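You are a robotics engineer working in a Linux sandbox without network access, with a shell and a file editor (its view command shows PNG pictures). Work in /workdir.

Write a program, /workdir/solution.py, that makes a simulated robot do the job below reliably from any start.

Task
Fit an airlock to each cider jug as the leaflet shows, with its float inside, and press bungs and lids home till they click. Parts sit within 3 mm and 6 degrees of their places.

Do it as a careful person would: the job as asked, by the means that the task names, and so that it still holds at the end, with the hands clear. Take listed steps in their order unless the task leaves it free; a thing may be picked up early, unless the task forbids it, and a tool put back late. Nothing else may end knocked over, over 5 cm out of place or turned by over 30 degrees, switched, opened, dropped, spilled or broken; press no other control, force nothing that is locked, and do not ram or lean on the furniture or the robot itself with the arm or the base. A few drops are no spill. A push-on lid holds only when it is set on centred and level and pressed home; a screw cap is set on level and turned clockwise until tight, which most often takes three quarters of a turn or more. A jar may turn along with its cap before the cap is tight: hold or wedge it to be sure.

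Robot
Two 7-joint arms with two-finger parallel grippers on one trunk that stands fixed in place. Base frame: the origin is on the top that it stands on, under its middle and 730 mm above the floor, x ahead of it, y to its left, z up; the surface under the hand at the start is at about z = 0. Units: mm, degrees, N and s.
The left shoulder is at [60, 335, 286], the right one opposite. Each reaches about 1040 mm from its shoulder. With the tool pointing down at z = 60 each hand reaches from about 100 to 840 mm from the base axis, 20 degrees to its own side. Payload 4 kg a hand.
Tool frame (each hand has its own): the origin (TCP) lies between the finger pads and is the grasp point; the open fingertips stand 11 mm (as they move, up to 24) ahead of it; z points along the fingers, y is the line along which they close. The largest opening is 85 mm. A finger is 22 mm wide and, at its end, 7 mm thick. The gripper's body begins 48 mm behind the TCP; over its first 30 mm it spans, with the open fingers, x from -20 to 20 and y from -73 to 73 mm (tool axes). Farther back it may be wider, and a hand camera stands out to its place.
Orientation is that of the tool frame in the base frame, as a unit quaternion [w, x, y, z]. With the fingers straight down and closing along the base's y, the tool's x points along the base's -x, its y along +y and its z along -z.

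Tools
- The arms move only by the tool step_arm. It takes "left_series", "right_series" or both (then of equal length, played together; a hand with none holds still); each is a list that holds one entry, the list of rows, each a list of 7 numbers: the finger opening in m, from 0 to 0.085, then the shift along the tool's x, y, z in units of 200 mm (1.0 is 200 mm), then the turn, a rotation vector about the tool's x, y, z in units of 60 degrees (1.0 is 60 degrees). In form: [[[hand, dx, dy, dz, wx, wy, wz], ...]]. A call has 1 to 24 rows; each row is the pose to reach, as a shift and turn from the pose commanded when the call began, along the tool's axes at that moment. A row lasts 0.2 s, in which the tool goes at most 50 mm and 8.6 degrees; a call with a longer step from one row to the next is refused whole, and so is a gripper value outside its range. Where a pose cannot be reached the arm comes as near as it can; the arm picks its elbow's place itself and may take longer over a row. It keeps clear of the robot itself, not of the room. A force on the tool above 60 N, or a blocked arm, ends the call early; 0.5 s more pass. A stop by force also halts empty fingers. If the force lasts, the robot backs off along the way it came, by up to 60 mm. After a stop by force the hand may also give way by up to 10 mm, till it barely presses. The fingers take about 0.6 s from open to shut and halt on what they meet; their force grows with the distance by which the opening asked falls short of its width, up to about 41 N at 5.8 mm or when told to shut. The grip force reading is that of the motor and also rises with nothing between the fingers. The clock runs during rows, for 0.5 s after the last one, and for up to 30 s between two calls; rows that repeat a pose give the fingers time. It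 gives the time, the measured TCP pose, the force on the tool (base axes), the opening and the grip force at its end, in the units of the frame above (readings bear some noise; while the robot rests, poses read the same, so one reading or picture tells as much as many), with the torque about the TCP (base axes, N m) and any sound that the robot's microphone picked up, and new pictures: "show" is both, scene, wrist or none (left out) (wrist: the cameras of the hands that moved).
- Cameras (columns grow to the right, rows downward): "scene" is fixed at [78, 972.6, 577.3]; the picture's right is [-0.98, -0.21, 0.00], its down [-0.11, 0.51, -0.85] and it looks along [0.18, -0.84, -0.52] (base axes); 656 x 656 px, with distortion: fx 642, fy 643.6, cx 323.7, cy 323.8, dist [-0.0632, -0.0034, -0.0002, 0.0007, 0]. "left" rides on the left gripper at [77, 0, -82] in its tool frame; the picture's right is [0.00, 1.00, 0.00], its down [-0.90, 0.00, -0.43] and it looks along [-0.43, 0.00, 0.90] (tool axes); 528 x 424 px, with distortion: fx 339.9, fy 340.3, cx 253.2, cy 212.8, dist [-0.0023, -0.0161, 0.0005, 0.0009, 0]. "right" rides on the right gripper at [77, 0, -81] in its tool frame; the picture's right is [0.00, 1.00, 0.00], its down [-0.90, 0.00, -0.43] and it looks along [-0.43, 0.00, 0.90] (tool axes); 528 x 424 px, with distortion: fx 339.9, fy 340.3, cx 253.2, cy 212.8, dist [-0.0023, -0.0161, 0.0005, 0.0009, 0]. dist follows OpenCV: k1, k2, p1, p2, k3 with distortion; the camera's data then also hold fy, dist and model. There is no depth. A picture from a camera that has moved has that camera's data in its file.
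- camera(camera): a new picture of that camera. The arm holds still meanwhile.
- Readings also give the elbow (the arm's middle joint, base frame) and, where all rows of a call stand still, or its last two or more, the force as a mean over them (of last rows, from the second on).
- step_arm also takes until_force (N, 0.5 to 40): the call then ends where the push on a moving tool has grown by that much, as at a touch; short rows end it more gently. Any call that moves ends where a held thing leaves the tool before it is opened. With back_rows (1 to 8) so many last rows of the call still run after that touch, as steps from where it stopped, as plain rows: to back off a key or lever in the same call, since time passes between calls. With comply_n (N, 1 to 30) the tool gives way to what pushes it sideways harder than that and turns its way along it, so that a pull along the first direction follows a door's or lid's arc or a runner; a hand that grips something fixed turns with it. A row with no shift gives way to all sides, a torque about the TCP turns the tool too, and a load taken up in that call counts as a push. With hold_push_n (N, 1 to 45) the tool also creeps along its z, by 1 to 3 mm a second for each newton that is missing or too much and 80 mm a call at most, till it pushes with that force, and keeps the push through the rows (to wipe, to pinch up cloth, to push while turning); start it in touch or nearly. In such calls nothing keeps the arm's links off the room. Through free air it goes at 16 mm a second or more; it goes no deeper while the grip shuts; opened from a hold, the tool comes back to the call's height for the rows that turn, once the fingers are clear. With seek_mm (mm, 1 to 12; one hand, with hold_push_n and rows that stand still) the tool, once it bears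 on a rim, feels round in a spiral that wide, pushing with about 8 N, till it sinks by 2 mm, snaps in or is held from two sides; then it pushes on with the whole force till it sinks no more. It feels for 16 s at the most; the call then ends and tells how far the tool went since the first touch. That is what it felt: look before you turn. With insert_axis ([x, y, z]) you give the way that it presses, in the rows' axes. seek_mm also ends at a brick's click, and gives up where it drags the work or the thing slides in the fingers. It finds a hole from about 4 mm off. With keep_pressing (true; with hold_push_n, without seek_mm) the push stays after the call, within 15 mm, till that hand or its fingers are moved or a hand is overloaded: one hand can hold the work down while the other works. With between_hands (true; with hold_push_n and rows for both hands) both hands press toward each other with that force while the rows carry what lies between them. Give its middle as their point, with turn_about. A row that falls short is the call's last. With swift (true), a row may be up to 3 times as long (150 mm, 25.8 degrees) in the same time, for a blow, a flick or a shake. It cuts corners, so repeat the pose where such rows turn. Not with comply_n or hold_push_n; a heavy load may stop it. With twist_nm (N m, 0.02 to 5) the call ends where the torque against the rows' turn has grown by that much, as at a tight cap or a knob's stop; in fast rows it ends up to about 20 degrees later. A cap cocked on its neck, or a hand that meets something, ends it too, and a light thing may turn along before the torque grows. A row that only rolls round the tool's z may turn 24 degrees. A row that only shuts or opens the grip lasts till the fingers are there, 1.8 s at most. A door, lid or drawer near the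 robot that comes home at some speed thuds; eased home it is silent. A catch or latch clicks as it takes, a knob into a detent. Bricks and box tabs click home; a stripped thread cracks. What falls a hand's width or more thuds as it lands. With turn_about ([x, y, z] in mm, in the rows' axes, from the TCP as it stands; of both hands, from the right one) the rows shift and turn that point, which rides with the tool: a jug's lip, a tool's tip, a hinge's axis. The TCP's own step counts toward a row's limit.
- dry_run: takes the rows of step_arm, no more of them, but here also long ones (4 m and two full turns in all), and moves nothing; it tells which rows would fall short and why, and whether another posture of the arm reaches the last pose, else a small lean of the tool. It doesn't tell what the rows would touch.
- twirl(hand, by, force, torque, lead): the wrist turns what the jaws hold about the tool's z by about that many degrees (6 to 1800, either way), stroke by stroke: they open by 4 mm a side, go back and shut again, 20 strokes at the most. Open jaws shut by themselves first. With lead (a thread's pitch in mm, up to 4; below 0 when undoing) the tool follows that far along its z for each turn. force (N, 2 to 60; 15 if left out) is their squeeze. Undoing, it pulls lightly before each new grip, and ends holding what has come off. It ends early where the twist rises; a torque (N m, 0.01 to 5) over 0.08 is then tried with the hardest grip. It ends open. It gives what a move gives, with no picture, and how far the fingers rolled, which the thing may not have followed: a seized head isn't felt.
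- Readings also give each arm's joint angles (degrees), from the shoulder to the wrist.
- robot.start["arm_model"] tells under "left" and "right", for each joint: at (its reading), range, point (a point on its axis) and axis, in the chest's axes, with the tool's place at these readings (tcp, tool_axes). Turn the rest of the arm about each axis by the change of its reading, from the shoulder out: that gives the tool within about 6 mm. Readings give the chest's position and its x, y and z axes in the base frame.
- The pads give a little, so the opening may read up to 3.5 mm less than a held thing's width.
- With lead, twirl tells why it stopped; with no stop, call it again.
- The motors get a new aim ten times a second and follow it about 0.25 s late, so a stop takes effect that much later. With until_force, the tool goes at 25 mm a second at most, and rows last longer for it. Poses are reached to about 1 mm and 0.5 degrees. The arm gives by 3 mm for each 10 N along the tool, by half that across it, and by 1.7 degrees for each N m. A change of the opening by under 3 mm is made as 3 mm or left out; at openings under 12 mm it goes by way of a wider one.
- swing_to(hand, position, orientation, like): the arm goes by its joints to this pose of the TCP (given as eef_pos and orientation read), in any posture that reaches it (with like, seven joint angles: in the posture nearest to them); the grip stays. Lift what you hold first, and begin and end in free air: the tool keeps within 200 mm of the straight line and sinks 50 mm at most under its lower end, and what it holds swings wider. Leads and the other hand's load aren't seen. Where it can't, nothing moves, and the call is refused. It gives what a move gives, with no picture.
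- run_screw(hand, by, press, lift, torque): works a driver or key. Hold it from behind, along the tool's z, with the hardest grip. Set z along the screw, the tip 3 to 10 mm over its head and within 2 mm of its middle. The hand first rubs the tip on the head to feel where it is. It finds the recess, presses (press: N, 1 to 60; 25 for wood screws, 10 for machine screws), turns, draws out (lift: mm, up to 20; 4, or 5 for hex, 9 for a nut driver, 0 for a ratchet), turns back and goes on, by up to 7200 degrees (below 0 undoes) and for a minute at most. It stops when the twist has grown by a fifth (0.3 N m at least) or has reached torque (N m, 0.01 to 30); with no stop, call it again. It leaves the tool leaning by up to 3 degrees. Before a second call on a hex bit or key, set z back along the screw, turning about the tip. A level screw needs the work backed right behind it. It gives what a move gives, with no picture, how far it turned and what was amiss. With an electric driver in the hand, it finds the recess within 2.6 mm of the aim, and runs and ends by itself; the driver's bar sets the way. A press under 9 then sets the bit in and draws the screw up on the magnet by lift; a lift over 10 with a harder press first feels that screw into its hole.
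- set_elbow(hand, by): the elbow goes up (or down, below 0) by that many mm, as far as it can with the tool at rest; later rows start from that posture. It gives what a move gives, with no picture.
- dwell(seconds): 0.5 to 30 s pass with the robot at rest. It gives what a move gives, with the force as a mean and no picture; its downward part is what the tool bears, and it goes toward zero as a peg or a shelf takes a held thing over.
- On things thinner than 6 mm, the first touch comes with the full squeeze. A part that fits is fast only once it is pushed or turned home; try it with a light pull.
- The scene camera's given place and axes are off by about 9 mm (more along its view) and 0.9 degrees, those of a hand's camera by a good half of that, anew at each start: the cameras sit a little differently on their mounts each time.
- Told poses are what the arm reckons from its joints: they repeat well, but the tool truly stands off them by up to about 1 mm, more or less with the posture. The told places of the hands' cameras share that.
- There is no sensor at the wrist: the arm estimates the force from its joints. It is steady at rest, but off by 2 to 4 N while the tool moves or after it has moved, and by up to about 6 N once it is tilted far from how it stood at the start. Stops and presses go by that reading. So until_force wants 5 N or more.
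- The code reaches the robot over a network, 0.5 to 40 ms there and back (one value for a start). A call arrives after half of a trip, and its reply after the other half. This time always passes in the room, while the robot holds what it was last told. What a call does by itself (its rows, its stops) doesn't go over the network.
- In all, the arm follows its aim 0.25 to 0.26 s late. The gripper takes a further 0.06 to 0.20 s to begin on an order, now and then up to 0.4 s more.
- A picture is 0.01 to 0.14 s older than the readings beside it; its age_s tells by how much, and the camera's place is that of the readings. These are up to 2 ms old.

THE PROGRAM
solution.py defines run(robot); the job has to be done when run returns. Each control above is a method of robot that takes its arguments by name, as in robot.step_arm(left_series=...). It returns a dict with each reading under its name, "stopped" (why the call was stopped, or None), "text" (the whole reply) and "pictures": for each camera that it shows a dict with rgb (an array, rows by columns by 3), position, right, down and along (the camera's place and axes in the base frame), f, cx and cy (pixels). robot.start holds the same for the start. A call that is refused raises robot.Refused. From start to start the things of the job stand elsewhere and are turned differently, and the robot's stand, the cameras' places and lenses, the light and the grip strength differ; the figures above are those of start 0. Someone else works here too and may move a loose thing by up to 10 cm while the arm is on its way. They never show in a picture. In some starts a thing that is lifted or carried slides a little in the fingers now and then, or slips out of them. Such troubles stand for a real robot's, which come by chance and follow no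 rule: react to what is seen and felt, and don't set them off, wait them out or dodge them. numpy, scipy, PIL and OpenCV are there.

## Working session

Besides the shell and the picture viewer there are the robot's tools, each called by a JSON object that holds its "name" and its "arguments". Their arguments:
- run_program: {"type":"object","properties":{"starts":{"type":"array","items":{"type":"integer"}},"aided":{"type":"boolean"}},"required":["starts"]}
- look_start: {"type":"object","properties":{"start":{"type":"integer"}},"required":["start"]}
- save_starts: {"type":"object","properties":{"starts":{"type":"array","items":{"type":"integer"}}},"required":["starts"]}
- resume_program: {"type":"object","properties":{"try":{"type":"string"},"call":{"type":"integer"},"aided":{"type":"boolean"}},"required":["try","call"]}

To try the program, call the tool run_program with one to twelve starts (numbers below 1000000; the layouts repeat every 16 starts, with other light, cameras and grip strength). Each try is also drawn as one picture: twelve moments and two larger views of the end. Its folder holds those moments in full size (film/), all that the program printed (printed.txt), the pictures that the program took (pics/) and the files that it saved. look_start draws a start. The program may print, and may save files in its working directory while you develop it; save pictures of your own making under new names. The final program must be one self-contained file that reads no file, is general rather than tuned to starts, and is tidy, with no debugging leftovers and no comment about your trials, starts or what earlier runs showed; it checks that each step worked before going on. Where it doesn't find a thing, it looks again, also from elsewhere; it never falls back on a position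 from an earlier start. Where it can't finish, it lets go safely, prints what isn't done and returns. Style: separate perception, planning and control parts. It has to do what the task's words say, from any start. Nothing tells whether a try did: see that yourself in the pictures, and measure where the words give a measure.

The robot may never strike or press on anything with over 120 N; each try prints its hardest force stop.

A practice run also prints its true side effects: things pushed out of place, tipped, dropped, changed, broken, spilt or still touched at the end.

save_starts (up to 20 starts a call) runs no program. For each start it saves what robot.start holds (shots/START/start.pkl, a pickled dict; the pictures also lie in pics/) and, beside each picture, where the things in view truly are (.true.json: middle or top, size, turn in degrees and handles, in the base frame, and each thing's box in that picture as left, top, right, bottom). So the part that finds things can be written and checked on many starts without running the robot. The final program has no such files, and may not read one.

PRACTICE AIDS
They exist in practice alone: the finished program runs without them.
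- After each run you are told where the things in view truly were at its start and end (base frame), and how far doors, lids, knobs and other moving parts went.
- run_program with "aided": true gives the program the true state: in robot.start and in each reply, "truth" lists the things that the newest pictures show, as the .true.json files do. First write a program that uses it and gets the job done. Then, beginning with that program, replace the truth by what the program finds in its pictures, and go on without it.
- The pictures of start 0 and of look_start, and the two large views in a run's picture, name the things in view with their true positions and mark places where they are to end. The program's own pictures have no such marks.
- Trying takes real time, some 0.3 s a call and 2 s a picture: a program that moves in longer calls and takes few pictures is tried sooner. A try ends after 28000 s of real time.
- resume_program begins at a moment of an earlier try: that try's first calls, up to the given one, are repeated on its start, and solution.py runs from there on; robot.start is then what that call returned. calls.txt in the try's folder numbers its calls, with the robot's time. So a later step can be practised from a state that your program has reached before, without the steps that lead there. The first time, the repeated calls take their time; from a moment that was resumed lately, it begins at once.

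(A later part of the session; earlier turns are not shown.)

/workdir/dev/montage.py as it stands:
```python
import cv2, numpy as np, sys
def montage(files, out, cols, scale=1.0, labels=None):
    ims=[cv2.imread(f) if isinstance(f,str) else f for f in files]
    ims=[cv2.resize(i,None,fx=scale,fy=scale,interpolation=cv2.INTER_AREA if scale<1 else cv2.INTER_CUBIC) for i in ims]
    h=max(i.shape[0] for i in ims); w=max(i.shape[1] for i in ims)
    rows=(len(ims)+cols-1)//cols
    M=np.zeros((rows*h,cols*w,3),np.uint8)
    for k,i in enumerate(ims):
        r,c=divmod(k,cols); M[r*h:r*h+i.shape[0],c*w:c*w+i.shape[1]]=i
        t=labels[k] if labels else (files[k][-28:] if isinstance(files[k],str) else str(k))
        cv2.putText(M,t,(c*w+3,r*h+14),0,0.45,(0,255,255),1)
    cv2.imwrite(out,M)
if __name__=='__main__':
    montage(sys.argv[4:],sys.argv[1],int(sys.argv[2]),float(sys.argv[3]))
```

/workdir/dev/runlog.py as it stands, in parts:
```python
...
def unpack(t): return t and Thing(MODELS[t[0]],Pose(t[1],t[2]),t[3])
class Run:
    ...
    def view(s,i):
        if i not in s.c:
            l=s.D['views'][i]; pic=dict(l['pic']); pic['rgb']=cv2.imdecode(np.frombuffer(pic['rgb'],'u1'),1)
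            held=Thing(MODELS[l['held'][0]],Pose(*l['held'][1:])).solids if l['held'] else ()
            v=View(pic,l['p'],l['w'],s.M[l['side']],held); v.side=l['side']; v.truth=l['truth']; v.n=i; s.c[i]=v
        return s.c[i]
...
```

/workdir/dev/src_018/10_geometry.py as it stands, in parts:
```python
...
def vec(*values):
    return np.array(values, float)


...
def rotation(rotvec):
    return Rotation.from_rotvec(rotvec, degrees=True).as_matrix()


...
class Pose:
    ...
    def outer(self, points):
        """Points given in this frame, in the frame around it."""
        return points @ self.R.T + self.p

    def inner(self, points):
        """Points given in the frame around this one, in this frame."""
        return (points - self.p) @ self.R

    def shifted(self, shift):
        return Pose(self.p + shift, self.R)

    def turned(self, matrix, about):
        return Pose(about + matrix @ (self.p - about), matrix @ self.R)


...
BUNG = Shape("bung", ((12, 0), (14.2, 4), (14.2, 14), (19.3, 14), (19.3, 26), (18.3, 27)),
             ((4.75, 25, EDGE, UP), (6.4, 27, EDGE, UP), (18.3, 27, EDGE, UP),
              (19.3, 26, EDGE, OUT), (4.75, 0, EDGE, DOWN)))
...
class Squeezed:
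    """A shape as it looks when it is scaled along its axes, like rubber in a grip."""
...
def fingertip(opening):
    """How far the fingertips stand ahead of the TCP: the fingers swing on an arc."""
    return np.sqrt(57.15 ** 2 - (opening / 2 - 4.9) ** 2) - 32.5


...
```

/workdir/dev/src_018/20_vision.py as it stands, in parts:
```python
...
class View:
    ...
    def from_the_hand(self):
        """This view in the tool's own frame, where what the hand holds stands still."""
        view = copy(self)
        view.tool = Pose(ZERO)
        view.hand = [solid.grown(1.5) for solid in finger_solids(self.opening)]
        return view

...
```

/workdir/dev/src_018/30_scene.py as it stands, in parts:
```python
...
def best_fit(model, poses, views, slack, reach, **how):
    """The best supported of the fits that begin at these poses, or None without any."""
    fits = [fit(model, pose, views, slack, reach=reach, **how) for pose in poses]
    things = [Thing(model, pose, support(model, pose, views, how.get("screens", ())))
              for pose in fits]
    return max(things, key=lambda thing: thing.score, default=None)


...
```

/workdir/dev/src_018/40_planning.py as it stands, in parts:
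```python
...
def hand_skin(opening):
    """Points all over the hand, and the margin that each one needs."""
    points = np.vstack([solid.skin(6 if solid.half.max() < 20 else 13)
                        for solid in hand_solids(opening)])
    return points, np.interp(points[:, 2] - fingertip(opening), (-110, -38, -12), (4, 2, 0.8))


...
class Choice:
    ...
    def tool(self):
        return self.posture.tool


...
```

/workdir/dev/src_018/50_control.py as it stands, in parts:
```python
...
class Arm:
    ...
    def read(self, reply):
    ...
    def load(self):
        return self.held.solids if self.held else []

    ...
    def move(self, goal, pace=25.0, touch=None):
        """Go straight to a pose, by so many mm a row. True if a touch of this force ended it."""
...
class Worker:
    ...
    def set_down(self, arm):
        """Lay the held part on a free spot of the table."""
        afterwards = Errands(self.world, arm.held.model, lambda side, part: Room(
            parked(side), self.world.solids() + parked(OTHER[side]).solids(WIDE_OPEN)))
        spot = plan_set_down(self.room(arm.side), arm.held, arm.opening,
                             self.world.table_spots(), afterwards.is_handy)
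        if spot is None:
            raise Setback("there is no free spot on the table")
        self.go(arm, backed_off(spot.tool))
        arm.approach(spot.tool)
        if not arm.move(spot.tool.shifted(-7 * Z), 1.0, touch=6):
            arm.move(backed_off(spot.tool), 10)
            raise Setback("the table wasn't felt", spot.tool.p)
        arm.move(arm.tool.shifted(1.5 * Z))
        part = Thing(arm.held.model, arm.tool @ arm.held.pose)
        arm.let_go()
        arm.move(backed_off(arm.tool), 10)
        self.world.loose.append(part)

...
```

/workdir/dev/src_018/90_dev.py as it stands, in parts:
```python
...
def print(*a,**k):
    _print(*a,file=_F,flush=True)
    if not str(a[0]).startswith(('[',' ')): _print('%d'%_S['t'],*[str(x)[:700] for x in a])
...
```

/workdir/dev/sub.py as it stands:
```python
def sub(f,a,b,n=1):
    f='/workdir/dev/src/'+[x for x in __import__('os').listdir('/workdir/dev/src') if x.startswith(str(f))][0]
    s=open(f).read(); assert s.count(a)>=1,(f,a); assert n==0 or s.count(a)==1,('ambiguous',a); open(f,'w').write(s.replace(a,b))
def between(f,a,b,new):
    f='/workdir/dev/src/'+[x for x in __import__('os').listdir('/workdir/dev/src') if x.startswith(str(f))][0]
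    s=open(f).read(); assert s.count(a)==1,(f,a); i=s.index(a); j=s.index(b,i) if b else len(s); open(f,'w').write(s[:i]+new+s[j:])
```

```bash
cd /workdir && cat dev/src/20_vision.py
```

```text
# ======================================================================================
# Perception: pictures, the camera's true mount, and fitting shapes to edges
# ======================================================================================

class View:
    """A picture of a hand camera, undistorted, with the tool's pose when it was taken."""

    def __init__(self, picture, tcp, opening, mount, held=()):
        self.K = np.array([[picture["f"], 0, picture["cx"]],
                           [0, picture.get("fy", picture["f"]), picture["cy"]], [0, 0, 1]])
        rgb = np.asarray(picture["rgb"])
        self.size = rgb.shape[1::-1]
        maps = cv2.initUndistortRectifyMap(self.K, vec(*picture.get("dist", [0] * 5)), None,
                                           self.K, self.size, cv2.CV_32FC1)
        self.rgb = cv2.remap(rgb, *maps, cv2.INTER_LANCZOS4, borderMode=cv2.BORDER_REPLICATE)
        smooth = cv2.GaussianBlur(self.rgb.astype(np.float32) / 255, (0, 0), 0.6)
        self.lab = cv2.cvtColor(smooth, cv2.COLOR_RGB2Lab)
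        axes = np.stack([picture["right"], picture["down"], picture["along"]], axis=1)
        self.tool = Pose(tcp, Rotation.from_matrix(axes).as_matrix() @ CAMERA_MOUNT.R.T)
        self.opening, self.mount = opening, mount
        self.hand = [solid.grown(1.5).placed(self.tool) for solid in (*finger_solids(opening), *held)]

    def from_the_hand(self):
        """This view in the tool's own frame, where what the hand holds stands still."""
        view = copy(self)
        view.tool = Pose(ZERO)
        view.hand = [solid.grown(1.5) for solid in finger_solids(self.opening)]
        return view

    @property
    def camera(self):
        return self.tool @ self.mount

    def project(self, points):
        local = self.camera.inner(points)
        return (local @ self.K.T)[..., :2] / np.maximum(local[..., 2:], 1)

    def bearings(self, pixels):
        """The rays through these pixels, in the camera's frame."""
        return unit(np.insert(pixels, 2, 1, axis=-1) @ np.linalg.inv(self.K).T)

    def shows(self, points, screens=()):
        """Which points are in the picture and hidden neither by the hand nor by screens."""
        pixels, eye = self.project(points), self.camera.p
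        seen = np.all((pixels > 4) & (pixels < vec(*self.size) - 5), axis=-1)
        rays, distance = unit(points - eye), length(points - eye)
        for solid in (*self.hand, *screens):
            seen &= solid.entry(eye, rays) > distance
        return seen

    def sample(self, pixels):
        pixels = pixels.astype(np.float32)
        return cv2.remap(self.lab, pixels[..., 0], pixels[..., 1], cv2.INTER_CUBIC,
                         borderMode=cv2.BORDER_REPLICATE)


CLEAR_CONTRAST = 1.0    # in Lab units: for each px across an edge, or of a line to its flanks
LINE_WIDTH = 1.3


def trace(view, points, tangents, look, reach):
    """Look across the curve at each point for the nearest clear edge, within about reach px.

    Gives the curve's normals in the picture, the edges' offsets along them, and from
    0 to 1 how clear the edges are.
    """
    pixels = view.project(points)
    along = unit(view.project(points + 0.5 * tangents) - pixels)
    normals = along[:, ::-1] * vec(-1, 1)
    scale = view.K[0, 0] / np.median(length(points - view.camera.p))
    flank = int(np.clip(round(2 * (0.5 * LINE_WIDTH * scale + 1.2)), 3, 7))
    count = int(np.ceil(5 * reach)) + flank + 1
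    offsets = 0.5 * np.arange(-count, count + 1)
    across = pixels[:, None] + normals[:, None] * offsets[:, None]
    profile = np.mean([view.sample(across + s * along[:, None])
                       for s in np.linspace(-1, 1, 5) * np.clip(1.2 * scale, 1.5, 4)], axis=0)

    def shifted(by):
        return profile[:, flank + by:profile.shape[1] - flank + by]

    def ridge(sign):
        rises = [sign * (shifted(0) - shifted(by))[..., 0] for by in (flank, -flank)]
        return np.maximum(0.7 * np.minimum(*rises) + 0.15 * sum(rises), 0)

    responses = np.array([length(shifted(2) - shifted(-2)) / 2, ridge(-1),
                          np.maximum(ridge(1), ridge(-1))])
    response = responses[look, np.arange(len(look))] / CLEAR_CONTRAST
    before, at, after = response[:, :-2], response[:, 1:-1], response[:, 2:]
    place = offsets[flank + 1:-flank - 1] + 0.25 * (after - before) / np.maximum(
        2 * at - before - after, 1e-6)
    clear = np.where((at >= before) & (at > after), at ** 2 / (at ** 2 + 1), 0)
    merit = clear * at ** 0.25 * np.exp(-0.5 * (np.clip(place, -99, 99) / reach) ** 2)
    best = np.arange(len(points)), merit.argmax(axis=1)
    return normals, np.where(clear[best] > 0, place[best], 0), clear[best]


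def visible_curves(model, pose, view, screens=()):
    curves = model.seen_from(pose.inner(view.camera.p))
    curves = Curves(pose.outer(curves.points), curves.tangents @ pose.R.T, curves.look)
    return curves[view.shows(curves.points, screens)]


def fit(model, pose, views, slack, axes=np.eye(3), pivot=(0, 0, 0), reach=3.0, screens=()):
    """Move a model from this pose till its curves lie on the edges in the views.

    slack tells how far off the pose may be: three shifts along these axes, and three
    turns about them, round the pivot (a point of the model).
    """
    freedom = np.kron(np.eye(2), axes) * np.asarray(slack, float)
    moved = np.zeros(6)
    for width in (*np.geomspace(reach, 0.8, 2 + int(np.ceil(2 * np.log2(reach / 0.8)))), 0.8):
        centre = pose.outer(vec(*pivot))
        normal_matrix, pull = np.eye(6), -moved
        for view in views:
            curves = visible_curves(model, pose, view, screens)
            if len(curves.look) < 5:
                continue
            normals, offsets, clear = trace(view, curves.points, curves.tangents, curves.look,
                                            width)
            pixels = view.project(curves.points)
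            gain = np.stack([np.sum((view.project(curves.points + 0.1 * e) - pixels) * normals,
                                    axis=1) / 0.1 for e in (X, Y, Z)], axis=1)
            lever = np.radians(np.cross(curves.points - centre, gain))
            jacobian = np.hstack([gain, lever]) @ freedom
            weights = clear / (1 + (offsets / width) ** 2) ** 2 / max(width, 1.2) ** 2
            normal_matrix += jacobian.T @ (jacobian * weights[:, None])
            pull = pull + jacobian.T @ (weights * offsets)
        step = np.linalg.solve(normal_matrix, pull)
        moved += step
        shift, turn = np.split(freedom @ step, 2)
        pose = pose.turned(rotation(turn), centre).shifted(shift)
    return pose


def support(model, pose, views, screens=()):
    """The share of the model's visible curves that the views show where they should be."""
    found = [np.zeros(15)]
    for view in views:
        curves = visible_curves(model, pose, view, screens)
        if len(curves.look) >= 5:
            _, offsets, clear = trace(view, curves.points, curves.tangents, curves.look, 1.0)
            found.append(clear * np.exp(-0.5 * (offsets / 0.8) ** 2))
    return float(np.concatenate(found).mean())


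def matched_bearings(views):
    """Features that two views share: the views' numbers and the rays in their cameras."""
    sift = cv2.SIFT_create(contrastThreshold=0.015, enable_precise_upscale=True)
    features = []
    for view in views:
        keys, descriptors = sift.detectAndCompute(
            cv2.cvtColor(view.rgb, cv2.COLOR_RGB2GRAY), None)
        bearings = view.bearings(np.array([k.pt for k in keys]))
        free = view.shows(view.camera.outer(400 * bearings))
        features.append((bearings[free], descriptors[free]))
    matches = []
    for i, (rays_i, descriptors_i) in enumerate(features):
        for j, (rays_j, descriptors_j) in enumerate(features[:i]):
            pairs = cv2.BFMatcher().knnMatch(descriptors_i, descriptors_j, k=2)
            matches += [(i, j, rays_i[m.queryIdx], rays_j[m.trainIdx])
                        for m, second in pairs if m.distance < 0.75 * second.distance]
    return [np.array(column) for column in zip(*matches)]


def pad_edges(opening):
    """The edges of the pads that stand against the background in the hand's own picture."""
    tip = fingertip(opening)
    return joined(*(edge for y in (opening / 2, -opening / 2) for edge in (
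        line((-PAD_HALF_WIDTH, y, tip - 33), (-PAD_HALF_WIDTH, y, tip - 5), 1),
        line((-6, y, tip), (6, y, tip), 0.5))))


def calibrate(views):
    """The camera's true mount on the hand, from views taken with the same opening.

    Rays to the features that two views share must meet, which fixes how the camera is
    turned; the pads, which every picture shows, fix where it sits.
    """
    first, second, rays_a, rays_b = matched_bearings(views)
    places = np.array([v.tool.p for v in views])
    turns = np.array([v.tool.R for v in views])
    focal = views[0].K[0, 0]

    def mount_at(x):
        return CAMERA_MOUNT @ Pose(x[:3], rotation(x[3:]))

    def misses(x):
        mount = mount_at(x)
        eyes = places + turns @ mount.p
        a = np.einsum("nij,nj->ni", turns[first], rays_a @ mount.R.T)
        b = np.einsum("nij,nj->ni", turns[second], rays_b @ mount.R.T)
        base = eyes[second] - eyes[first]
        normal_a, normal_b = np.cross(base, b), np.cross(base, a)
        return focal * np.sum(a * normal_a, 1) / np.hypot(length(normal_a), length(normal_b))

    def solve(x, scale, extra):
        return least_squares(lambda x: np.r_[misses(x), extra(x), scale * x / vec(*[5] * 3, *[0.5] * 3)],
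                             x, loss="cauchy", f_scale=scale).x

    x = np.zeros(6)
    for scale in (5, 2, 0.7):
        x = solve(x, scale, lambda x: [])

    pads = views[0].from_the_hand()
    pads.lab = np.median([v.lab for v in views], axis=0)
    edges = pad_edges(np.mean([v.opening for v in views]))
    for reach in (6, 3, 1):
        pads.mount = mount_at(x)
        normals, offsets, clear = trace(pads, edges.points, edges.tangents, edges.look, reach)
        found = pads.project(edges.points) + normals * offsets[:, None]

        def pad_misses(x):
            pads.mount = mount_at(x)
            miss = np.sum((pads.project(edges.points) - found) * normals, axis=1)
            return np.tile(miss * clear, 12)

        x = solve(x, max(0.5, reach / 2), pad_misses)
    return mount_at(x)


def textured_points(views):
    """The places of the features that two views share."""
    first, second, a, b = matched_bearings(views)
    eyes = np.array([v.camera.p for v in views])
    turns = np.array([v.camera.R for v in views])
    a, b = np.einsum("nij,nj->ni", turns[first], a), np.einsum("nij,nj->ni", turns[second], b)
    normal, base = np.cross(a, b), eyes[second] - eyes[first]
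    depth = np.sum(np.cross(base, b) * normal, axis=1) / np.maximum(length(normal) ** 2, 1e-9)
    meet = (length(normal) > 0.15) & (np.abs(np.sum(base * unit(normal), axis=1)) < 2)
    return (eyes[first] + a * depth[:, None])[meet & (depth > 50)]


class Plan:
    """Views laid onto parallel planes and averaged: only what lies in a plane stays sharp."""

    STEP = 1.5

    def __init__(self, views, x, y, frame=Pose(ZERO)):
        self.views, self.frame = views, frame @ Pose(vec(x[0], y[0], 0))
        self.size = int((x[1] - x[0]) / self.STEP), int((y[1] - y[0]) / self.STEP)
        self.masks = [self.usable(view) for view in views]
        self.layers = {}

    def usable(self, view):
        """Where a view sees the planes steeply enough, and not its own fingers."""
        columns, rows = np.meshgrid(*(np.arange(1.5, n, 4) for n in view.size))
        rays = view.bearings(np.stack([columns, rows], axis=-1)) @ view.camera.R.T
        good = view.shows(view.camera.p + 400 * rays) & (rays @ self.frame.z < -0.55)
        return cv2.resize(cv2.erode(good.astype(np.float32), np.ones((3, 3))), view.size)

    def average(self, z, measure):
        """The mean over the views of a measure of their colours, in the plane at height z."""
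        total = np.zeros(self.size[::-1], np.complex64)
        weight = np.full(self.size[::-1], 0.5, np.float32)
        for view, mask in zip(self.views, self.masks):
            plane = view.camera.inverse() @ self.frame @ Pose(z * Z)
            warp = view.K @ np.column_stack([plane.R[:, :2] * self.STEP, plane.p])
            flags = cv2.INTER_LINEAR | cv2.WARP_INVERSE_MAP
            seen = cv2.warpPerspective(mask, warp, self.size, flags=flags)
            seen *= (warp[2, 0] * np.arange(self.size[0]) + warp[2, 2]
                     + warp[2, 1] * np.arange(self.size[1])[:, None]) > 0
            left, top, width, height = cv2.boundingRect((seen > 0).astype(np.uint8))
            if min(width, height) > 8:
                area = np.s_[top:top + height, left:left + width]
                warp = warp @ np.array([[1, 0, left], [0, 1, top], [0, 0, 1]])
                lab = cv2.warpPerspective(view.lab, warp, (width, height), flags=flags)
                total[area] += measure(lab) * seen[area]
                weight += seen
        return total / weight

    @staticmethod
    def edge_directions(lab):
        """Edges as complex numbers: twice their direction, and up to 1 by their clearness."""
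        gradient = (cv2.Sobel(lab, -1, 1, 0, scale=1 / 8)
                    + 1j * cv2.Sobel(lab, -1, 0, 1, scale=1 / 8))
        squares = gradient ** 2
        doubled = squares[..., 0] + squares[..., 1] + squares[..., 2]
        return doubled / (np.abs(doubled) + 2.0)

    def layer(self, z):
        if z not in self.layers:
            self.layers[z] = self.average(z, self.edge_directions)
        return self.layers[z]

    def peaks(self, scores, count, apart, shrink=1):
        """The best separate places of a score map: (row, column, position)."""
        size = max(3, int(apart / self.STEP / shrink))
        rows, columns = np.nonzero((scores == maximum_filter(scores, size)) & (scores > 0))
        best = np.argsort(-scores[rows, columns])[:count]
        return [(r, c, (vec(c, r, 0) * shrink + (shrink - 1) / 2 * vec(1, 1, 0)) * self.STEP)
                for r, c in zip(rows[best], columns[best])]

    def search(self, curves, z, yaws, count, shrink=1):
        """The poses in the plane at height z at which flat curves match the edges best."""
        step = self.STEP * shrink
        layer = [cv2.resize(part, None, fx=1 / shrink, fy=1 / shrink, interpolation=cv2.INTER_AREA)
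                 for part in (self.layer(z).real.copy(), self.layer(z).imag.copy())]
        half = int(length(curves.points[:, :2]).max() / step) + 2
        scores = []
        for yaw in yaws:
            points, tangents = (v @ rotation(yaw * Z).T for v in (curves.points, curves.tangents))
            kernel = np.zeros((2 * half + 1,) * 2, np.complex64)
            cells = np.round(points[:, 1::-1].T / step).astype(int) + half
            np.add.at(kernel, tuple(cells), -(tangents[:, 0] + 1j * tangents[:, 1]) ** 2)
            scores.append(sum(cv2.filter2D(part, -1, weights / len(points),
                                           borderType=cv2.BORDER_CONSTANT)
                              for part, weights in zip(layer, (kernel.real, kernel.imag))))
        best = np.argmax(scores, axis=0)
        return [self.frame @ Pose(place, rotation(yaws[best[r, c]] * Z))
                for r, c, place in self.peaks(np.max(scores, axis=0), count, 20, shrink)]

    def blobs(self, has_colour, z, radius):
        """The places at height z where patches of a colour lie."""
        share = self.average(z, has_colour).real.copy()
        share = cv2.GaussianBlur(share, (0, 0), 0.5 * radius / self.STEP)
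        return [self.frame.outer(place)
                for _, _, place in self.peaks(share - 0.3, 60, 1.5 * radius)]
```

```bash
cd /workdir && export OMP_NUM_THREADS=1 OPENBLAS_NUM_THREADS=1 && cat dev/load.py && cat > dev/t56.py <<'E'
import sys,time
exec(open('/workdir/dev/runlog.py').read())
def far(held,views):
    views=[v.from_the_hand() for v in views]
    model,opening=held.model,views[0].opening
    if model is BUNG and opening > 1.6 * BUNG.radius:
        model = Squeezed(BUNG, vec(1, (opening + 0.3) / (2 * BUNG.radius), 1))
    pads = (fingertip(opening) - 8) * Z
    pivot, sliding = held.pose.inner(pads), (3, 0.2, 3, 0.3, 4, 0.3)
    poses = [held.pose.turned(rotation(swing * Y), pads).shifted(vec(x, 0, z))
             for x, z, swing in product((0, -6, 6), range(-8,-50,-5), (0, -12, 12))]
    rough = sorted((best_fit(model, [pose], views[-1:], sliding, 6, pivot=pivot) for pose in poses),key=lambda thing: -thing.score)
    return best_fit(model, [thing.pose for thing in rough[:3]], views, sliding, 4, pivot=pivot)
names=[os.path.basename(d) for d in sorted(glob.glob('/workdir/runs/'+sys.argv[1]))][int(sys.argv[2])::2]
for n in names:
    r=Run(n)
    for e in r.events:
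        if e['kind']=='inhand' and (not e['seen'] or e['seen'][3]<0.45):
            held=unpack(e['part']); views=[r.view(i) for i in e['views']]
            t0=time.process_time(); f=far(held,views)
            print(n,e['views'],held.model.name,'near %.2f'%(e['seen'][3] if e['seen'] else 0),'far %.2f'%f.score,(f.middle-held.middle).round(1),'%.1fs'%(time.process_time()-t0),flush=True)
    r.c={}
E
(python dev/t56.py '01[478]_*' 0 > /tmp/o0.txt 2>&1 &); python dev/t56.py '01[478]_*' 1 > /tmp/o1.txt 2>&1; sleep 20; cat /tmp/o0.txt /tmp/o1.txt
```

```text
import glob,pickle,sys,time
for _f in sorted(glob.glob('/workdir/dev/src/[0-8]*.py')): exec(compile(open(_f).read(),_f,'exec'))
sys.path.insert(0,'/workdir/dev')
from montage import montage
np.set_printoptions(precision=2,suppress=True,linewidth=200)
SETS=sorted(glob.glob('/workdir/runs/00[78]*/log.pkl'),key=lambda f:f.split('start')[1])
def mkview(l,mount=CAMERA_MOUNT):
    v=View(l['pic'],l['p'],l['w'],mount); v.side=l.get('side'); v.tag=l['tag']; return v
def overlay(view,items,centre,half=70,S=4,gamma=1,screens=()):
    u=view.project(np.asarray(centre,float)); x0,y0=int(u[0])-half,int(u[1])-half
    M=np.array([[S,0,-S*x0+S/2-.5],[0,S,-S*y0+S/2-.5]],float)
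    im=cv2.warpAffine(view.rgb[...,::-1],M,(2*half*S,2*half*S),flags=cv2.INTER_CUBIC)
    if gamma!=1: im=(255*(im/255.)**gamma).astype('u1')
    for model,pose in items:
        c=visible_curves(model,pose,view,screens)
        for p,k in zip(view.project(c.points),c.look):
            q=M@[*p,1]; cv2.circle(im,(int(q[0]*16),int(q[1]*16)),18,{0:(0,255,0),1:(255,0,255),-1:(255,255,0)}[int(k)],-1,cv2.LINE_AA,4)
    return im
import os
def loadset(f):
    D=pickle.load(open(f,'rb')); cf=f.replace('log.pkl','mount.pkl')
    if not os.path.exists(cf):
        M={s:calibrate([mkview(l) for l in D['log'] if l['side']==s and l['tag']=='survey']) for s in ('left','right')}
        pickle.dump({s:(m.p,m.R) for s,m in M.items()},open(cf,'wb'))
    M={s:Pose(*x) for s,x in pickle.load(open(cf,'rb')).items()}
    return [mkview(l,M[l['side']]) for l in D['log']],D['truth']
NAMES={'bung':'bored bung','body':'airlock body','float':'airlock float','lid':'airlock lid'}
def composite(V,pose,w,h,res,how='median'):
    ims=[]
    xs=(np.arange(int(w/res))+.5)*res-w/2; ys=(np.arange(int(h/res))+.5)*res-h/2
    P=pose.outer(np.stack([*np.meshgrid(xs,-ys),np.zeros((len(ys),len(xs)))],-1))
    for v in V:
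        ok=v.shows(P); 
        if ok.mean()<.02: continue
        u=v.project(P).astype('f4'); im=cv2.remap(v.rgb,u[...,0],u[...,1],cv2.INTER_CUBIC).astype('f4'); im[~ok]=np.nan; ims.append(im)
    import warnings; warnings.simplefilter('ignore')
    im=np.nan_to_num((np.nanmedian if how=='median' else np.nanmean)(ims,0)).astype('u1')[...,::-1].copy()
    return im
def ticks(im,w,h,res,step=10):
    for x in np.arange(-np.floor(w/2/step)*step,w/2,step):
        u=int((x+w/2)/res); L=3 if x%50 else 8; cv2.line(im,(u,im.shape[0]//2-L),(u,im.shape[0]//2+L),(0,255,0),1)
    for y in np.arange(-np.floor(h/2/step)*step,h/2,step):
        v=int((y+h/2)/res); L=3 if y%50 else 8; cv2.line(im,(im.shape[1]//2-L,v),(im.shape[1]//2+L,v),(0,255,0),1)
    return im
def tpose(T,name,z=0):
    t=[t for t in T if t['name']==name][0]; return Pose(vec(*t['centre'][:2],z),rotation(t['yaw']*Z))
014_start48 [57] body near 0.27 far 0.40 [  4.  -0. -13.] 1.4s
014_start48 [58] body near 0.33 far 0.37 [  7.5   0.  -15.7] 1.4s
014_start48 [72] float near 0.34 far 0.47 [  5.9   0.2 -48.5] 1.3s
014_start51 [41] body near 0.39 far 0.39 [ 2.7 -0.  -5.6] 1.9s
014_start51 [54] body near 0.38 far 0.51 [ 0.4 -0.1 -3.3] 1.9s
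014_start51 [72] float near 0.35 far 0.39 [ 3.5  0.1 -7.6] 1.3s
014_start55 [51] body near 0.00 far 0.34 [ 2.9 -0.  -1.5] 2.0s
014_start55 [71] body near 0.00 far 0.59 [ 1.2  0.  -0.4] 1.9s
014_start55 [81] body near 0.00 far 0.56 [ 0.1  0.  -0.4] 1.9s
014_start57 [47] body near 0.41 far 0.60 [0.3 0.  0.4] 2.1s
Traceback (most recent call last):
  File "/workdir/dev/t56.py", line 21, in <module>
    print(n,e['views'],held.model.name,'near %.2f'%(e['seen'][3] if e['seen'] else 0),'far %.2f'%f.score,(f.middle-held.middle).round(1),'%.1fs'%(time.process_time()-t0),flush=True)
                                                                                                          ^^^^^^^^
  File "/workdir/dev/src/10_geometry.py", line 319, in middle
    return self.pose.outer(self.model.middle)
                           ^^^^^^^^^^^^^^^^^
AttributeError: 'Squeezed' object has no attribute 'middle'
014_start49 [47] body near 0.37 far 0.54 [0.5 0.4 0.1] 1.9s
014_start49 [54] body near 0.39 far 0.55 [ 0.1 -0.1 -1. ] 1.9s
014_start49 [56] body near 0.39 far 0.44 [ -1.1  -0.2 -10.6] 1.9s
014_start52 [39] body near 0.39 far 0.57 [-0.2 -0.1 -0.6] 1.9s
014_start52 [57] float near 0.34 far 0.40 [ 4.6 -0.2 -7.7] 1.3s
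014_start56 [37] body near 0.42 far 0.54 [ 0.3  0.  -1.3] 1.9s
014_start56 [38, 39] body near 0.44 far 0.50 [ 1.1  0.2 -2.6] 2.0s
014_start59 [38, 39] body near 0.44 far 0.50 [ 1.  -0.  -2.7] 2.0s
014_start59 [50, 51] body near 0.41 far 0.58 [ 0.1 -0.  -0. ] 2.0s
014_start59 [61] float near 0.43 far 0.53 [ 2.2  0.1 -2.6] 1.2s
014_start61 [34, 35] body near 0.42 far 0.38 [ 2.3  0.1 -5.8] 1.8s
014_start61 [45] body near 0.40 far 0.59 [-0.2  0.  -1.1] 1.8s
014_start61 [56, 57] float near 0.36 far 0.36 [ -1.2  -0.2 -34.4] 1.2s
014_start61 [95] float near 0.43 far 0.49 [ 2.6 -0.1 -3.3] 1.1s
018_start105 [56] body near 0.43 far 0.42 [-1.1  0.2 -8.2] 1.8s
018_start109 [46, 47] body near 0.39 far 0.36 [ 0.9 -0.2 -3.8] 1.8s
```

```bash
cd /workdir && export OMP_NUM_THREADS=1 OPENBLAS_NUM_THREADS=1 && sed -i 's/(f.middle-held.middle).round(1)/(f.pose.p-held.pose.p).round(1)/; s/e\[.seen.\]\[3\]<0.45/e["seen"][3]<0.5/' dev/t56.py && (python dev/t56.py '01[78]_*' 0 > /tmp/o0.txt 2>&1 &); python dev/t56.py '01[78]_*' 1 > /tmp/o1.txt 2>&1; sleep 25; cat /tmp/o0.txt /tmp/o1.txt
```

```text
017_start64 [49] body near 0.36 far 0.41 [ -5.7  -0.  -47.1] 1.4s
017_start64 [50] body near 0.44 far 0.35 [  7.3  -0.1 -19.2] 1.4s
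017_start67 [63, 64] body near 0.47 far 0.57 [11.4  0.2  0. ] 2.0s
017_start76 [54, 55] body near 0.50 far 0.40 [ 2.3 -0.2 -4.5] 1.9s
017_start76 [75] float near 0.49 far 0.56 [ 3.5  0.1 -0.6] 1.2s
017_start76 [76, 77] float near 0.48 far 0.56 [-0.5 -0.1 -1.4] 1.3s
018_start103 [72, 73] float near 0.00 far 0.61 [ -2.4  -0.  -37.4] 1.2s
018_start103 [78, 79] float near 0.00 far 0.40 [-14.7   0.1 -23.7] 1.2s
018_start103 [84, 85] float near 0.00 far 0.64 [ -2.7  -0.  -40. ] 1.2s
018_start103 [90, 91] float near 0.00 far 0.63 [ -2.8  -0.1 -39.8] 1.2s
018_start103 [96, 97] float near 0.30 far 0.43 [ -1.9   0.  -44.5] 1.2s
018_start110 [75] float near 0.48 far 0.47 [ 3.1  0.  -3.8] 1.2s
018_start110 [76] float near 0.37 far 0.41 [  7.8  -0.2 -12.6] 1.2s
018_start69 [51] float near 0.41 far 0.36 [  9.   -0.1 -44.3] 1.2s
018_start97 [47] body near 0.45 far 0.45 [11.6  1.1  6.5] 1.8s
017_start71 [51] body near 0.49 far 0.49 [ 1.4 -0.1  0.3] 2.1s
017_start79 [68] float near 0.50 far 0.37 [ 3.1 -0.2 -4.9] 1.2s
017_start88 [43] body near 0.49 far 0.34 [ -3.6   0.1 -33.1] 1.7s
018_start101 [51] float near 0.45 far 0.33 [ 3.1  0.1 -7.2] 1.2s
018_start105 [56] body near 0.43 far 0.42 [ -8.9   0.1 -13.9] 1.8s
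018_start109 [46, 47] body near 0.39 far 0.36 [ 0.7 -0.3 -3.9] 1.8s
018_start109 [79] float near 0.49 far 0.40 [-4.2 -0.4  3.4] 1.2s
018_start119 [60] body near 0.49 far 0.51 [-10.6   0.  -15.2] 1.8s
```

```bash
cd /workdir && python - <<'E'
exec(open('dev/sub.py').read())
sub(50,'''        """Lay the held part on a free spot of the table."""''','''        """Lay the held part on a free spot: down till it, or else a finger, meets the table."""''')
sub(50,'''        if not arm.move(spot.tool.shifted(-7 * Z), 1.0, touch=6):''','''        fingers = spot.tool.outer(hand_skin(round(arm.opening))[0])[:, 2].min()
        if not arm.move(spot.tool.shifted(-(fingers + 6) * Z), 1.0, touch=6):''')
E
grep -n -A45 "ERRAND float" runs/018_start119/log.txt | head -60 | cut -c1-200; tail -n 3 runs/018_start119/log.txt
```

```text
71:[695.2 #292 v64] ERRAND float [223.1 215.6  27. ] t0 right jug -100 cost 0.16 lean 0 tilt 0 open+18 [  73.   49.    0.   78.   -0.   53. -133.]
72-[712.0 #297 v65]    refit  float [223.5 216.2  27. ] t0.0 s0.74 err [-0.5  1.2  0. ] tilt 0 moved [0.4 0.5 0. ] col 0.69
73-[720.6 #302 v66]    inhand s0.63 d [-0.8 -0.  -0.1] turn 0.3 tilt 0.2 err [-0.7  2.1 -0.6] tilt 0 w 20.8 18.5
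74-[729.7 #309 v68]    inhand s0.72 d [ 0.2 -0.1 -0.1] turn 0.3 tilt 0.6 err [ 0.1  2.  -0.9] tilt 0 w 20.8 18.3
75-[729.7 #309 v68]    refit  body [ 242.9 -196.1  178.1] t0.5 s0.80 err [0.9 0.9 0.1] tilt 0 moved [ 0.  -0.4  0.1] col 0.79
76-[729.7 #309 v68]    seat [ 242.6 -196.   173.1] vs nominal [-0.3 -0.2  0.1]
77-[738.5 #313 v68]    lowered: foot [-0.3  0.1 27.6] f [0.5 1.1 1.2] [ 38.  -7.   3. 125.   0.  63. -95.]
78-[746.7 #319 v70]    refit  float [ 242.6 -196.4  190.3] t0.5 s0.61 err [-0.4  1.6 -0.7] tilt 0 moved [ 0.  -0.4 -0.7] col 0.93
79-[746.7 #319 v70]    tube 0.12
80:[746.7 #319 v70] ERRAND float [215.7 161.3  27. ] t0 right jug 100 cost 0.13 lean 0 tilt 0 open+18 [  72.   44.    0.   91.   -0.   45. -147.]
81-[761.9 #324 v71]    refit  float [215.2 162.   27. ] t0.0 s0.69 err [0.2 1.  0. ] tilt 0 moved [-0.6  0.7  0. ] col 0.86
82-[770.7 #329 v72]    inhand s0.62 d [-0.1  0.   0. ] turn 0.1 tilt 0.0 err [-0.8  1.8 -0.1] tilt 0 w 20.8 17.3
83-[776.8 #334 v74]    inhand s0.72 d [ 0. -0. -0.] turn 0.2 tilt 0.2 err [-0.3  2.  -0.5] tilt 0 w 20.8 18.2
84-[776.8 #334 v74]    refit  body [241.5   4.3 178.4] t0.4 s0.81 err [0.5 1.3 0.4] tilt 0 moved [0.5 0.3 0.4] col 0.81
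85-[776.8 #334 v74]    seat [241.2   4.5 173.4] vs nominal [0.2 0.5 0.4]
86-[785.7 #338 v74]    lowered: foot [ 0.1 -0.6 26.7] f [-0.2  2.2  2.6] [  62.   13.    1.  102.   -0.   64. -135.]
87-[793.1 #344 v76]    refit  float [241.2   4.1 191. ] t0.3 s0.70 err [-0.8  1.1  0. ] tilt 0 moved [-0.  -0.3  0. ] col 0.93
88-[793.1 #344 v76]    tube 0.11
89:[793.1 #344 v76] ERRAND float [303.7  68.3  18. ] t0 right jug 0 cost 1.06 lean -20 tilt 19 open+18 [ 53.  52.   0.  79.  -8.  68. -19.]
90-[812.5 #349 v77]    refit FAIL float [304.   63.2  18.1] t0.0 s0.65 err [-0.   0.2  0.1] tilt 0 moved [ 0.3 -5.1  0.1] col 0.87
91-Setback: the float isn't where it was.
92-[814.0 #351 v77] LOOK AROUND [303.7  68.3  18. ]
93-[832.8 #362 v81] update props {'carrier': ([242.0, -96.0], 0.81), 'rack': ([283.0, 207.0], 0.7), 'board': ([270.0, -395.0], 0.83), 'bench': ([449.0, 252.0], 0.72), 'leaflet': ([448.0, -15.0], 0.7)}
94-      float [304  64  18] t0 0.78 | lid [ 271 -306   14] t26 0.87 | lid [ 341 -395   15] t0 0.82 | lid [ 258 -529    6] t0 0.79
95:[832.8 #362 v81] ERRAND float [304.4  63.7  18. ] t0 left jug 0 cost 1.45 lean -20 tilt 19 open+18 [ 34.  40.   0. 110. -21.  45. -32.]
96-[857.8 #369 v82]    refit  float [303.1  62.8  18.1] t0.0 s0.64 err [-0.9 -0.2  0.1] tilt 0 moved [-1.3 -0.9  0.1] col 0.87
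97-[866.7 #374 v83]    inhand s0.67 d [ 1.  -0.  -0.1] turn 0.1 tilt 0.1 err [-0.3  0.1  0.3] tilt 0 w 20.8 18.8
98-[875.1 #380 v85]    inhand s0.76 d [-0.  -0.1  0. ] turn 0.2 tilt 0.4 err [-0.6  0.6  0.1] tilt 0 w 20.8 18.6
99-[875.1 #380 v85]    refit  body [241.4 -96.6 177.7] t0.3 s0.73 err [-0.6  0.4 -0.3] tilt 0 moved [-0.6 -1.1 -0.3] col 0.93
100-[875.1 #380 v85]    seat [241.2 -96.7 172.7] vs nominal [-0.8 -1.2 -0.3]
101-[883.4 #384 v85]    lowered: foot [-0.3  0.3 31.7] f [0.4 1.2 0.1] [ 53.  28.  -1.  84. -19.  76. -64.]
102-[892.9 #390 v87]    refit  float [240.7 -95.  190.6] t0.7 s0.55 err [-0.3  1.  -0.4] tilt 0 moved [-0.5  1.7 -0.4] col 0.93
103-[892.9 #390 v87]    tube 0.11
104-[892.9 #390 v87] INSPECT lid [ 270.9 -306.    13.9] t26.6 s0.87 err [-0.1 -0.  -0.1] tilt 27
105-[912.5 #400 v91] update props {'carrier': ([241.0, -97.0], 0.81), 'rack': ([283.0, 207.0], 0.7), 'board': ([270.0, -395.0], 0.83), 'bench': ([449.0, 252.0], 0.72), 'leaflet': ([448.0, -15.0], 0.7)
106-      lid [ 340 -394   15] t0 0.86 | lid [ 270 -306   14] t27 0.82 | lid [ 258 -529    6] t0 0.79
107-[912.5 #400 v91] ERRAND lid [ 339.6 -393.9   15. ] t0 right jug -100 cost 0.51 lean -10 tilt 10 open+18 [-13.  34.   0. 126.  -1.  30.  -1.]
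108-[939.1 #409 v92]    refit  lid [ 340.5 -394.7   15. ] t0.0 s0.79 err [0.5 0.3 0. ] tilt 0 moved [ 0.9 -0.8  0. ] col 0.72
109-[948.0 #414 v93]    inhand s0.68 d [ 0.1 -0.   0.1] turn 0.0 tilt 0.3 err [1.1 0.2 0.6] tilt 0 w 38.0 18.7
110-[956.6 #420 v95]    inhand s0.76 d [-0.1  0.   0. ] turn 0.2 tilt 0.2 err [0.6 0.4 0.6] tilt 0 w 38.0 18.7
111-[956.6 #420 v95]    refit  body [ 242.7 -196.5  178.4] t0.4 s0.75 err [0.7 0.5 0.4] tilt 0 moved [0.7 0.2 0.4] col 0.96
112-[956.6 #420 v95]    seat [ 242.4 -196.3  214.4] vs nominal [0.4 0.4 0.4]
113-[963.4 #424 v95]    stopped stopped in row 9 (right hand): the force on the tool [ 245.  -197.   248.5] f [0.3 1.9 2.1] w 38.0 18.8
114-[969.4 #428 v95]    stopped stopped in row 11 (right hand): the force on the too [ 245.8 -196.7  248.9] f [0.3 2.1 1.1] w 38.0 18.4
115-[975.4 #432 v95]    stopped stopped in row 12 (right hand): the force on the too [ 244.5 -196.7  248. ] f [ 0.9 -0.1 -0.1] w 38.0 18.3
116-[981.5 #436 v95]    stopped stopped in row 12 (right hand): the force on the too [ 245.  -196.3  248.6] f [1.4 1.1 2.5] w 38.0 19.0
117-[988.9 #441 v96]    inhand s0.65 d [-0.2  0.   0.2] turn 2.8 tilt 2.6 err [-0.6  0.2 -0. ] tilt 3 w 38.0 18.7
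118-[988.9 #441 v96]    lowered: foot [ 0.3 -0.5  3.7] f [0.3 0.9 1.2] [ 28.  -1.   1. 121.  -7.  68. -38.]
119-[999.3 #447 v98]    refit  lid [ 242.7 -196.4  221.8] t0.4 s0.82 err [-0.3  0.6  0.8] tilt 0 moved [ 0.3 -0.   1.8] col 0.76
120-[1006.9 #452 v98]    stopped stopped in row 7 (right hand): the force on the tool [ 243.  -196.   251.5] f [0.5 2.1 2.3] w 0.0 28.8
121-[1013.6 #458 v98]    heard snap f [-6.1 -1.3 30. ]
122-[1015.7 #459 v98]    pressed right True top [ 242.4 -196.3  250.4]
123-[1015.7 #459 v98] ERRAND lid [ 257.9 -528.5    6. ] t0 right jug 0 cost 0.47 lean -10 tilt 9 open+18 [-43.  35.   0. 128.   5.  27.   8.]
124-[1026.3 #465 v99]    refit  lid [ 258.  -528.2    6. ] t0.0 s0.79 err [ 0.  -0.2  0. ] tilt 0 moved [0.2 0.3 0. ] col 0.67
125-[1035.5 #470 v100]    inhand s0.67 d [-0.7 -0.  -0. ] turn 0.1 tilt 0.1 err [-0.3  0.2 -0.4] tilt 0 w 38.4 18.4
126-[1046.5 #477 v102]    inhand s0.72 d [ 0.1 -0.  -0.1] turn 0.3 tilt 0.4 err [-0.5  1.   0.1] tilt 0 w 38.4 18.5
127-[1046.5 #477 v102]    refit  body [242.2 -95.8 177.9] t0.5 s0.81 err [ 0.2  1.2 -0.1] tilt 0 moved [ 0.6  0.5 -0.1] col 0.96
128-[1046.5 #477 v102]    seat [242.  -95.5 213.9] vs nominal [ 0.4  0.8 -0.1]
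129-[1054.1 #481 v102]    stopped stopped in row 12 (right hand): the force on the too [245. -97. 248.] f [2.  0.6 1.4] w 38.4 18.5
130-[1060.2 #485 v102]    stopped stopped in row 12 (right hand): the force on the too [246.1 -97.  248.4] f [ 0.5  1.4 -0.3] w 38.4 18.4
VERDICT BAD !!fl:98/0/t4 !!fl:3/0/t4
   bu:0/0/t0 bo:1/0/t0 !!fl:98/0/t4 li:1/0/t0 bu:0/0/t0 bo:0/0/t0 !!fl:3/0/t4 li:0/0/t0 bu:1/0/t0 bo:1/0/t0 fl:1/0/t0 li:1/0/t0
[1168.2 #549 v112] END cpu 233
```

```bash
cd /workdir && export OMP_NUM_THREADS=1 OPENBLAS_NUM_THREADS=1; python - <<'E'
import pickle
D=pickle.load(open('runs/018_start119/log.pkl','rb'))
last=None
for i,l in enumerate(D['views']):
    if i>=85:
        s=[(t['name'][8:],t['centre'],t['tilt']) for t in l['truth'] if t['name'].startswith('airlock') and abs(t['centre'][1]+96)<20 and t['centre'][2]>150]
        print(i,l['t'],s)
E
sed -n 130,160p runs/018_start119/log.txt | cut -c1-200
```

```text
85 875.1 [('body', [242.0, -97.0, 178.0], 0)]
86 890.0 [('float', [241.0, -96.0, 191.0], 0), ('body', [242.0, -97.0, 178.0], 0)]
87 892.9 [('float', [241.0, -96.0, 191.0], 0), ('body', [242.0, -97.0, 178.0], 0)]
88 900.9 [('float', [241.0, -96.0, 191.0], 0), ('body', [242.0, -97.0, 178.0], 0)]
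89 906.7 [('float', [241.0, -96.0, 191.0], 0), ('body', [242.0, -97.0, 178.0], 0)]
90 909.6 [('float', [241.0, -96.0, 191.0], 0), ('body', [242.0, -97.0, 178.0], 0)]
91 912.5 [('float', [241.0, -96.0, 191.0], 0), ('body', [242.0, -97.0, 178.0], 0)]
92 939.1 [('float', [241.0, -96.0, 191.0], 0), ('body', [242.0, -97.0, 178.0], 0)]
93 948.0 [('float', [241.0, -96.0, 191.0], 0), ('body', [242.0, -97.0, 178.0], 0)]
94 954.8 [('float', [241.0, -96.0, 191.0], 0), ('body', [242.0, -97.0, 178.0], 0)]
95 956.6 [('float', [241.0, -96.0, 191.0], 0), ('body', [242.0, -97.0, 178.0], 0)]
96 988.9 [('float', [241.0, -96.0, 191.0], 0), ('body', [242.0, -97.0, 178.0], 0)]
97 994.9 [('float', [241.0, -96.0, 191.0], 0), ('body', [242.0, -97.0, 178.0], 0)]
98 999.3 [('float', [241.0, -96.0, 191.0], 0), ('body', [242.0, -97.0, 178.0], 0)]
99 1026.3 [('float', [241.0, -96.0, 191.0], 0), ('body', [242.0, -97.0, 178.0], 0)]
100 1035.5 [('float', [241.0, -96.0, 191.0], 0), ('body', [242.0, -97.0, 178.0], 0)]
101 1044.7 [('float', [241.0, -96.0, 191.0], 0), ('body', [242.0, -97.0, 178.0], 0)]
102 1046.5 [('float', [241.0, -96.0, 191.0], 0), ('body', [242.0, -97.0, 178.0], 0)]
103 1067.7 [('float', [239.0, -95.0, 191.0], 6), ('body', [242.0, -97.0, 178.0], 1), ('lid', [241.0, -97.0, 223.0], 4)]
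104 1073.4 [('float', [240.0, -96.0, 191.0], 4), ('body', [242.0, -97.0, 178.0], 0), ('lid', [242.0, -97.0, 221.0], 0)]
105 1079.0 [('float', [240.0, -96.0, 191.0], 4), ('body', [242.0, -97.0, 178.0], 0), ('lid', [242.0, -97.0, 221.0], 0)]
106 1108.5 [('float', [240.0, -95.0, 191.0], 4), ('body', [242.0, -97.0, 178.0], 0), ('lid', [242.0, -97.0, 220.0], 0)]
107 1117.6 [('float', [240.0, -95.0, 191.0], 4), ('body', [242.0, -97.0, 178.0], 0), ('lid', [242.0, -97.0, 220.0], 0)]
108 1124.5 [('float', [240.0, -95.0, 191.0], 4), ('body', [242.0, -97.0, 178.0], 0), ('lid', [242.0, -97.0, 220.0], 0)]
109 1126.3 [('float', [240.0, -95.0, 191.0], 4), ('body', [242.0, -97.0, 178.0], 0), ('lid', [242.0, -97.0, 220.0], 0)]
110 1135.2 [('float', [240.0, -95.0, 191.0], 4), ('body', [242.0, -97.0, 178.0], 0), ('lid', [242.0, -97.0, 220.0], 0)]
111 1141.3 [('float', [240.0, -95.0, 191.0], 4), ('body', [242.0, -97.0, 178.0], 0), ('lid', [242.0, -97.0, 220.0], 0)]
112 1145.0 [('float', [240.0, -95.0, 191.0], 4), ('body', [242.0, -97.0, 178.0], 0), ('lid', [242.0, -97.0, 220.0], 0)]
[1060.2 #485 v102]    stopped stopped in row 12 (right hand): the force on the too [246.1 -97.  248.4] f [ 0.5  1.4 -0.3] w 38.4 18.4
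[1067.7 #490 v103]    inhand s0.67 d [ 0.2  0.1 -0.5] turn 3.9 tilt 3.7 err [0.2 0.5 0. ] tilt 4 w 38.4 18.8
[1067.7 #490 v103]    lowered: foot [-1.  -0.9  2.7] f [-0.9  2.8  1.2] [ 30.   6. -12. 115.  -9.  63. -68.]
[1079.0 #496 v105]    refit  lid [241.8 -96.6 222. ] t0.5 s0.80 err [-0.2  0.4  1. ] tilt 0 moved [-0.2 -1.1  2. ] col 0.75
[1086.1 #500 v105]    stopped stopped in row 6 (right hand): the force on the tool [241.8 -95.3 251.4] f [-0.2  2.5  2.6] w 0.0 28.6
[1091.7 #505 v105]    heard snap f [-2.  -1.9 22.6]
[1093.8 #506 v105]    pressed right True top [242.  -95.5 250.4]
[1093.8 #506 v105] ERRAND lid [ 270.3 -305.8   14. ] t27 right jug 100 cost 1.39 lean 45 tilt 24 open+18 [ -7.  37.   0. 129. -15.  38. 138.]
[1108.5 #512 v106]    refit  lid [ 271.3 -306.5   14.1] t27.1 s0.70 err [ 0.3 -0.5  0.1] tilt 27 moved [ 0.9 -0.7  0.1] col 0.71
[1117.6 #517 v107]    inhand s0.63 d [-0.9 -0.  -0.1] turn 0.0 tilt 27.1 err [ 0.7 -0.4 -0.2] tilt 26 w 38.4 19.0
[1126.3 #523 v109]    inhand s0.76 d [ 1.  0. -1.] turn 2.2 tilt 2.3 err [ 0.  -0.1  0.8] tilt 1 w 38.4 18.5
[1126.3 #523 v109]    refit  body [242.    3.2 177.6] t0.3 s0.80 err [ 1.   0.2 -0.4] tilt 0 moved [ 0.8 -1.3 -0.4] col 0.96
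[1126.3 #523 v109]    seat [241.8   3.3 213.6] vs nominal [ 0.6 -1.1 -0.4]
[1135.2 #528 v110]    inhand s0.68 d [ 0. -0. -0.] turn 0.0 tilt 0.1 err [0.8 0.1 0.5] tilt 1 w 38.4 18.6
[1135.2 #528 v110]    lowered: foot [ 0.  -0.2  2.9] f [0.6 0.9 3.5] [ 24.  21.  -5. 111. -42.  69. 130.]
[1145.0 #534 v112]    refit  lid [241.5   3.4 221.1] t1.0 s0.76 err [0.5 0.4 0.1] tilt 0 moved [-0.3  0.   1.1] col 0.85
[1151.1 #538 v112]    stopped stopped in row 8 (right hand): the force on the tool [242.1   3.9 251.5] f [0.2 1.9 1.1] w 0.0 29.0
[1157.8 #544 v112]    heard snap f [-2.1 -3.9 25.7]
[1159.9 #545 v112]    pressed right True top [241.8   3.3 250.4]
All three airlocks are fitted.
VERDICT BAD !!fl:98/0/t4 !!fl:3/0/t4
   bu:0/0/t0 bo:1/0/t0 !!fl:98/0/t4 li:1/0/t0 bu:0/0/t0 bo:0/0/t0 !!fl:3/0/t4 li:0/0/t0 bu:1/0/t0 bo:1/0/t0 fl:1/0/t0 li:1/0/t0
[1168.2 #549 v112] END cpu 233
```

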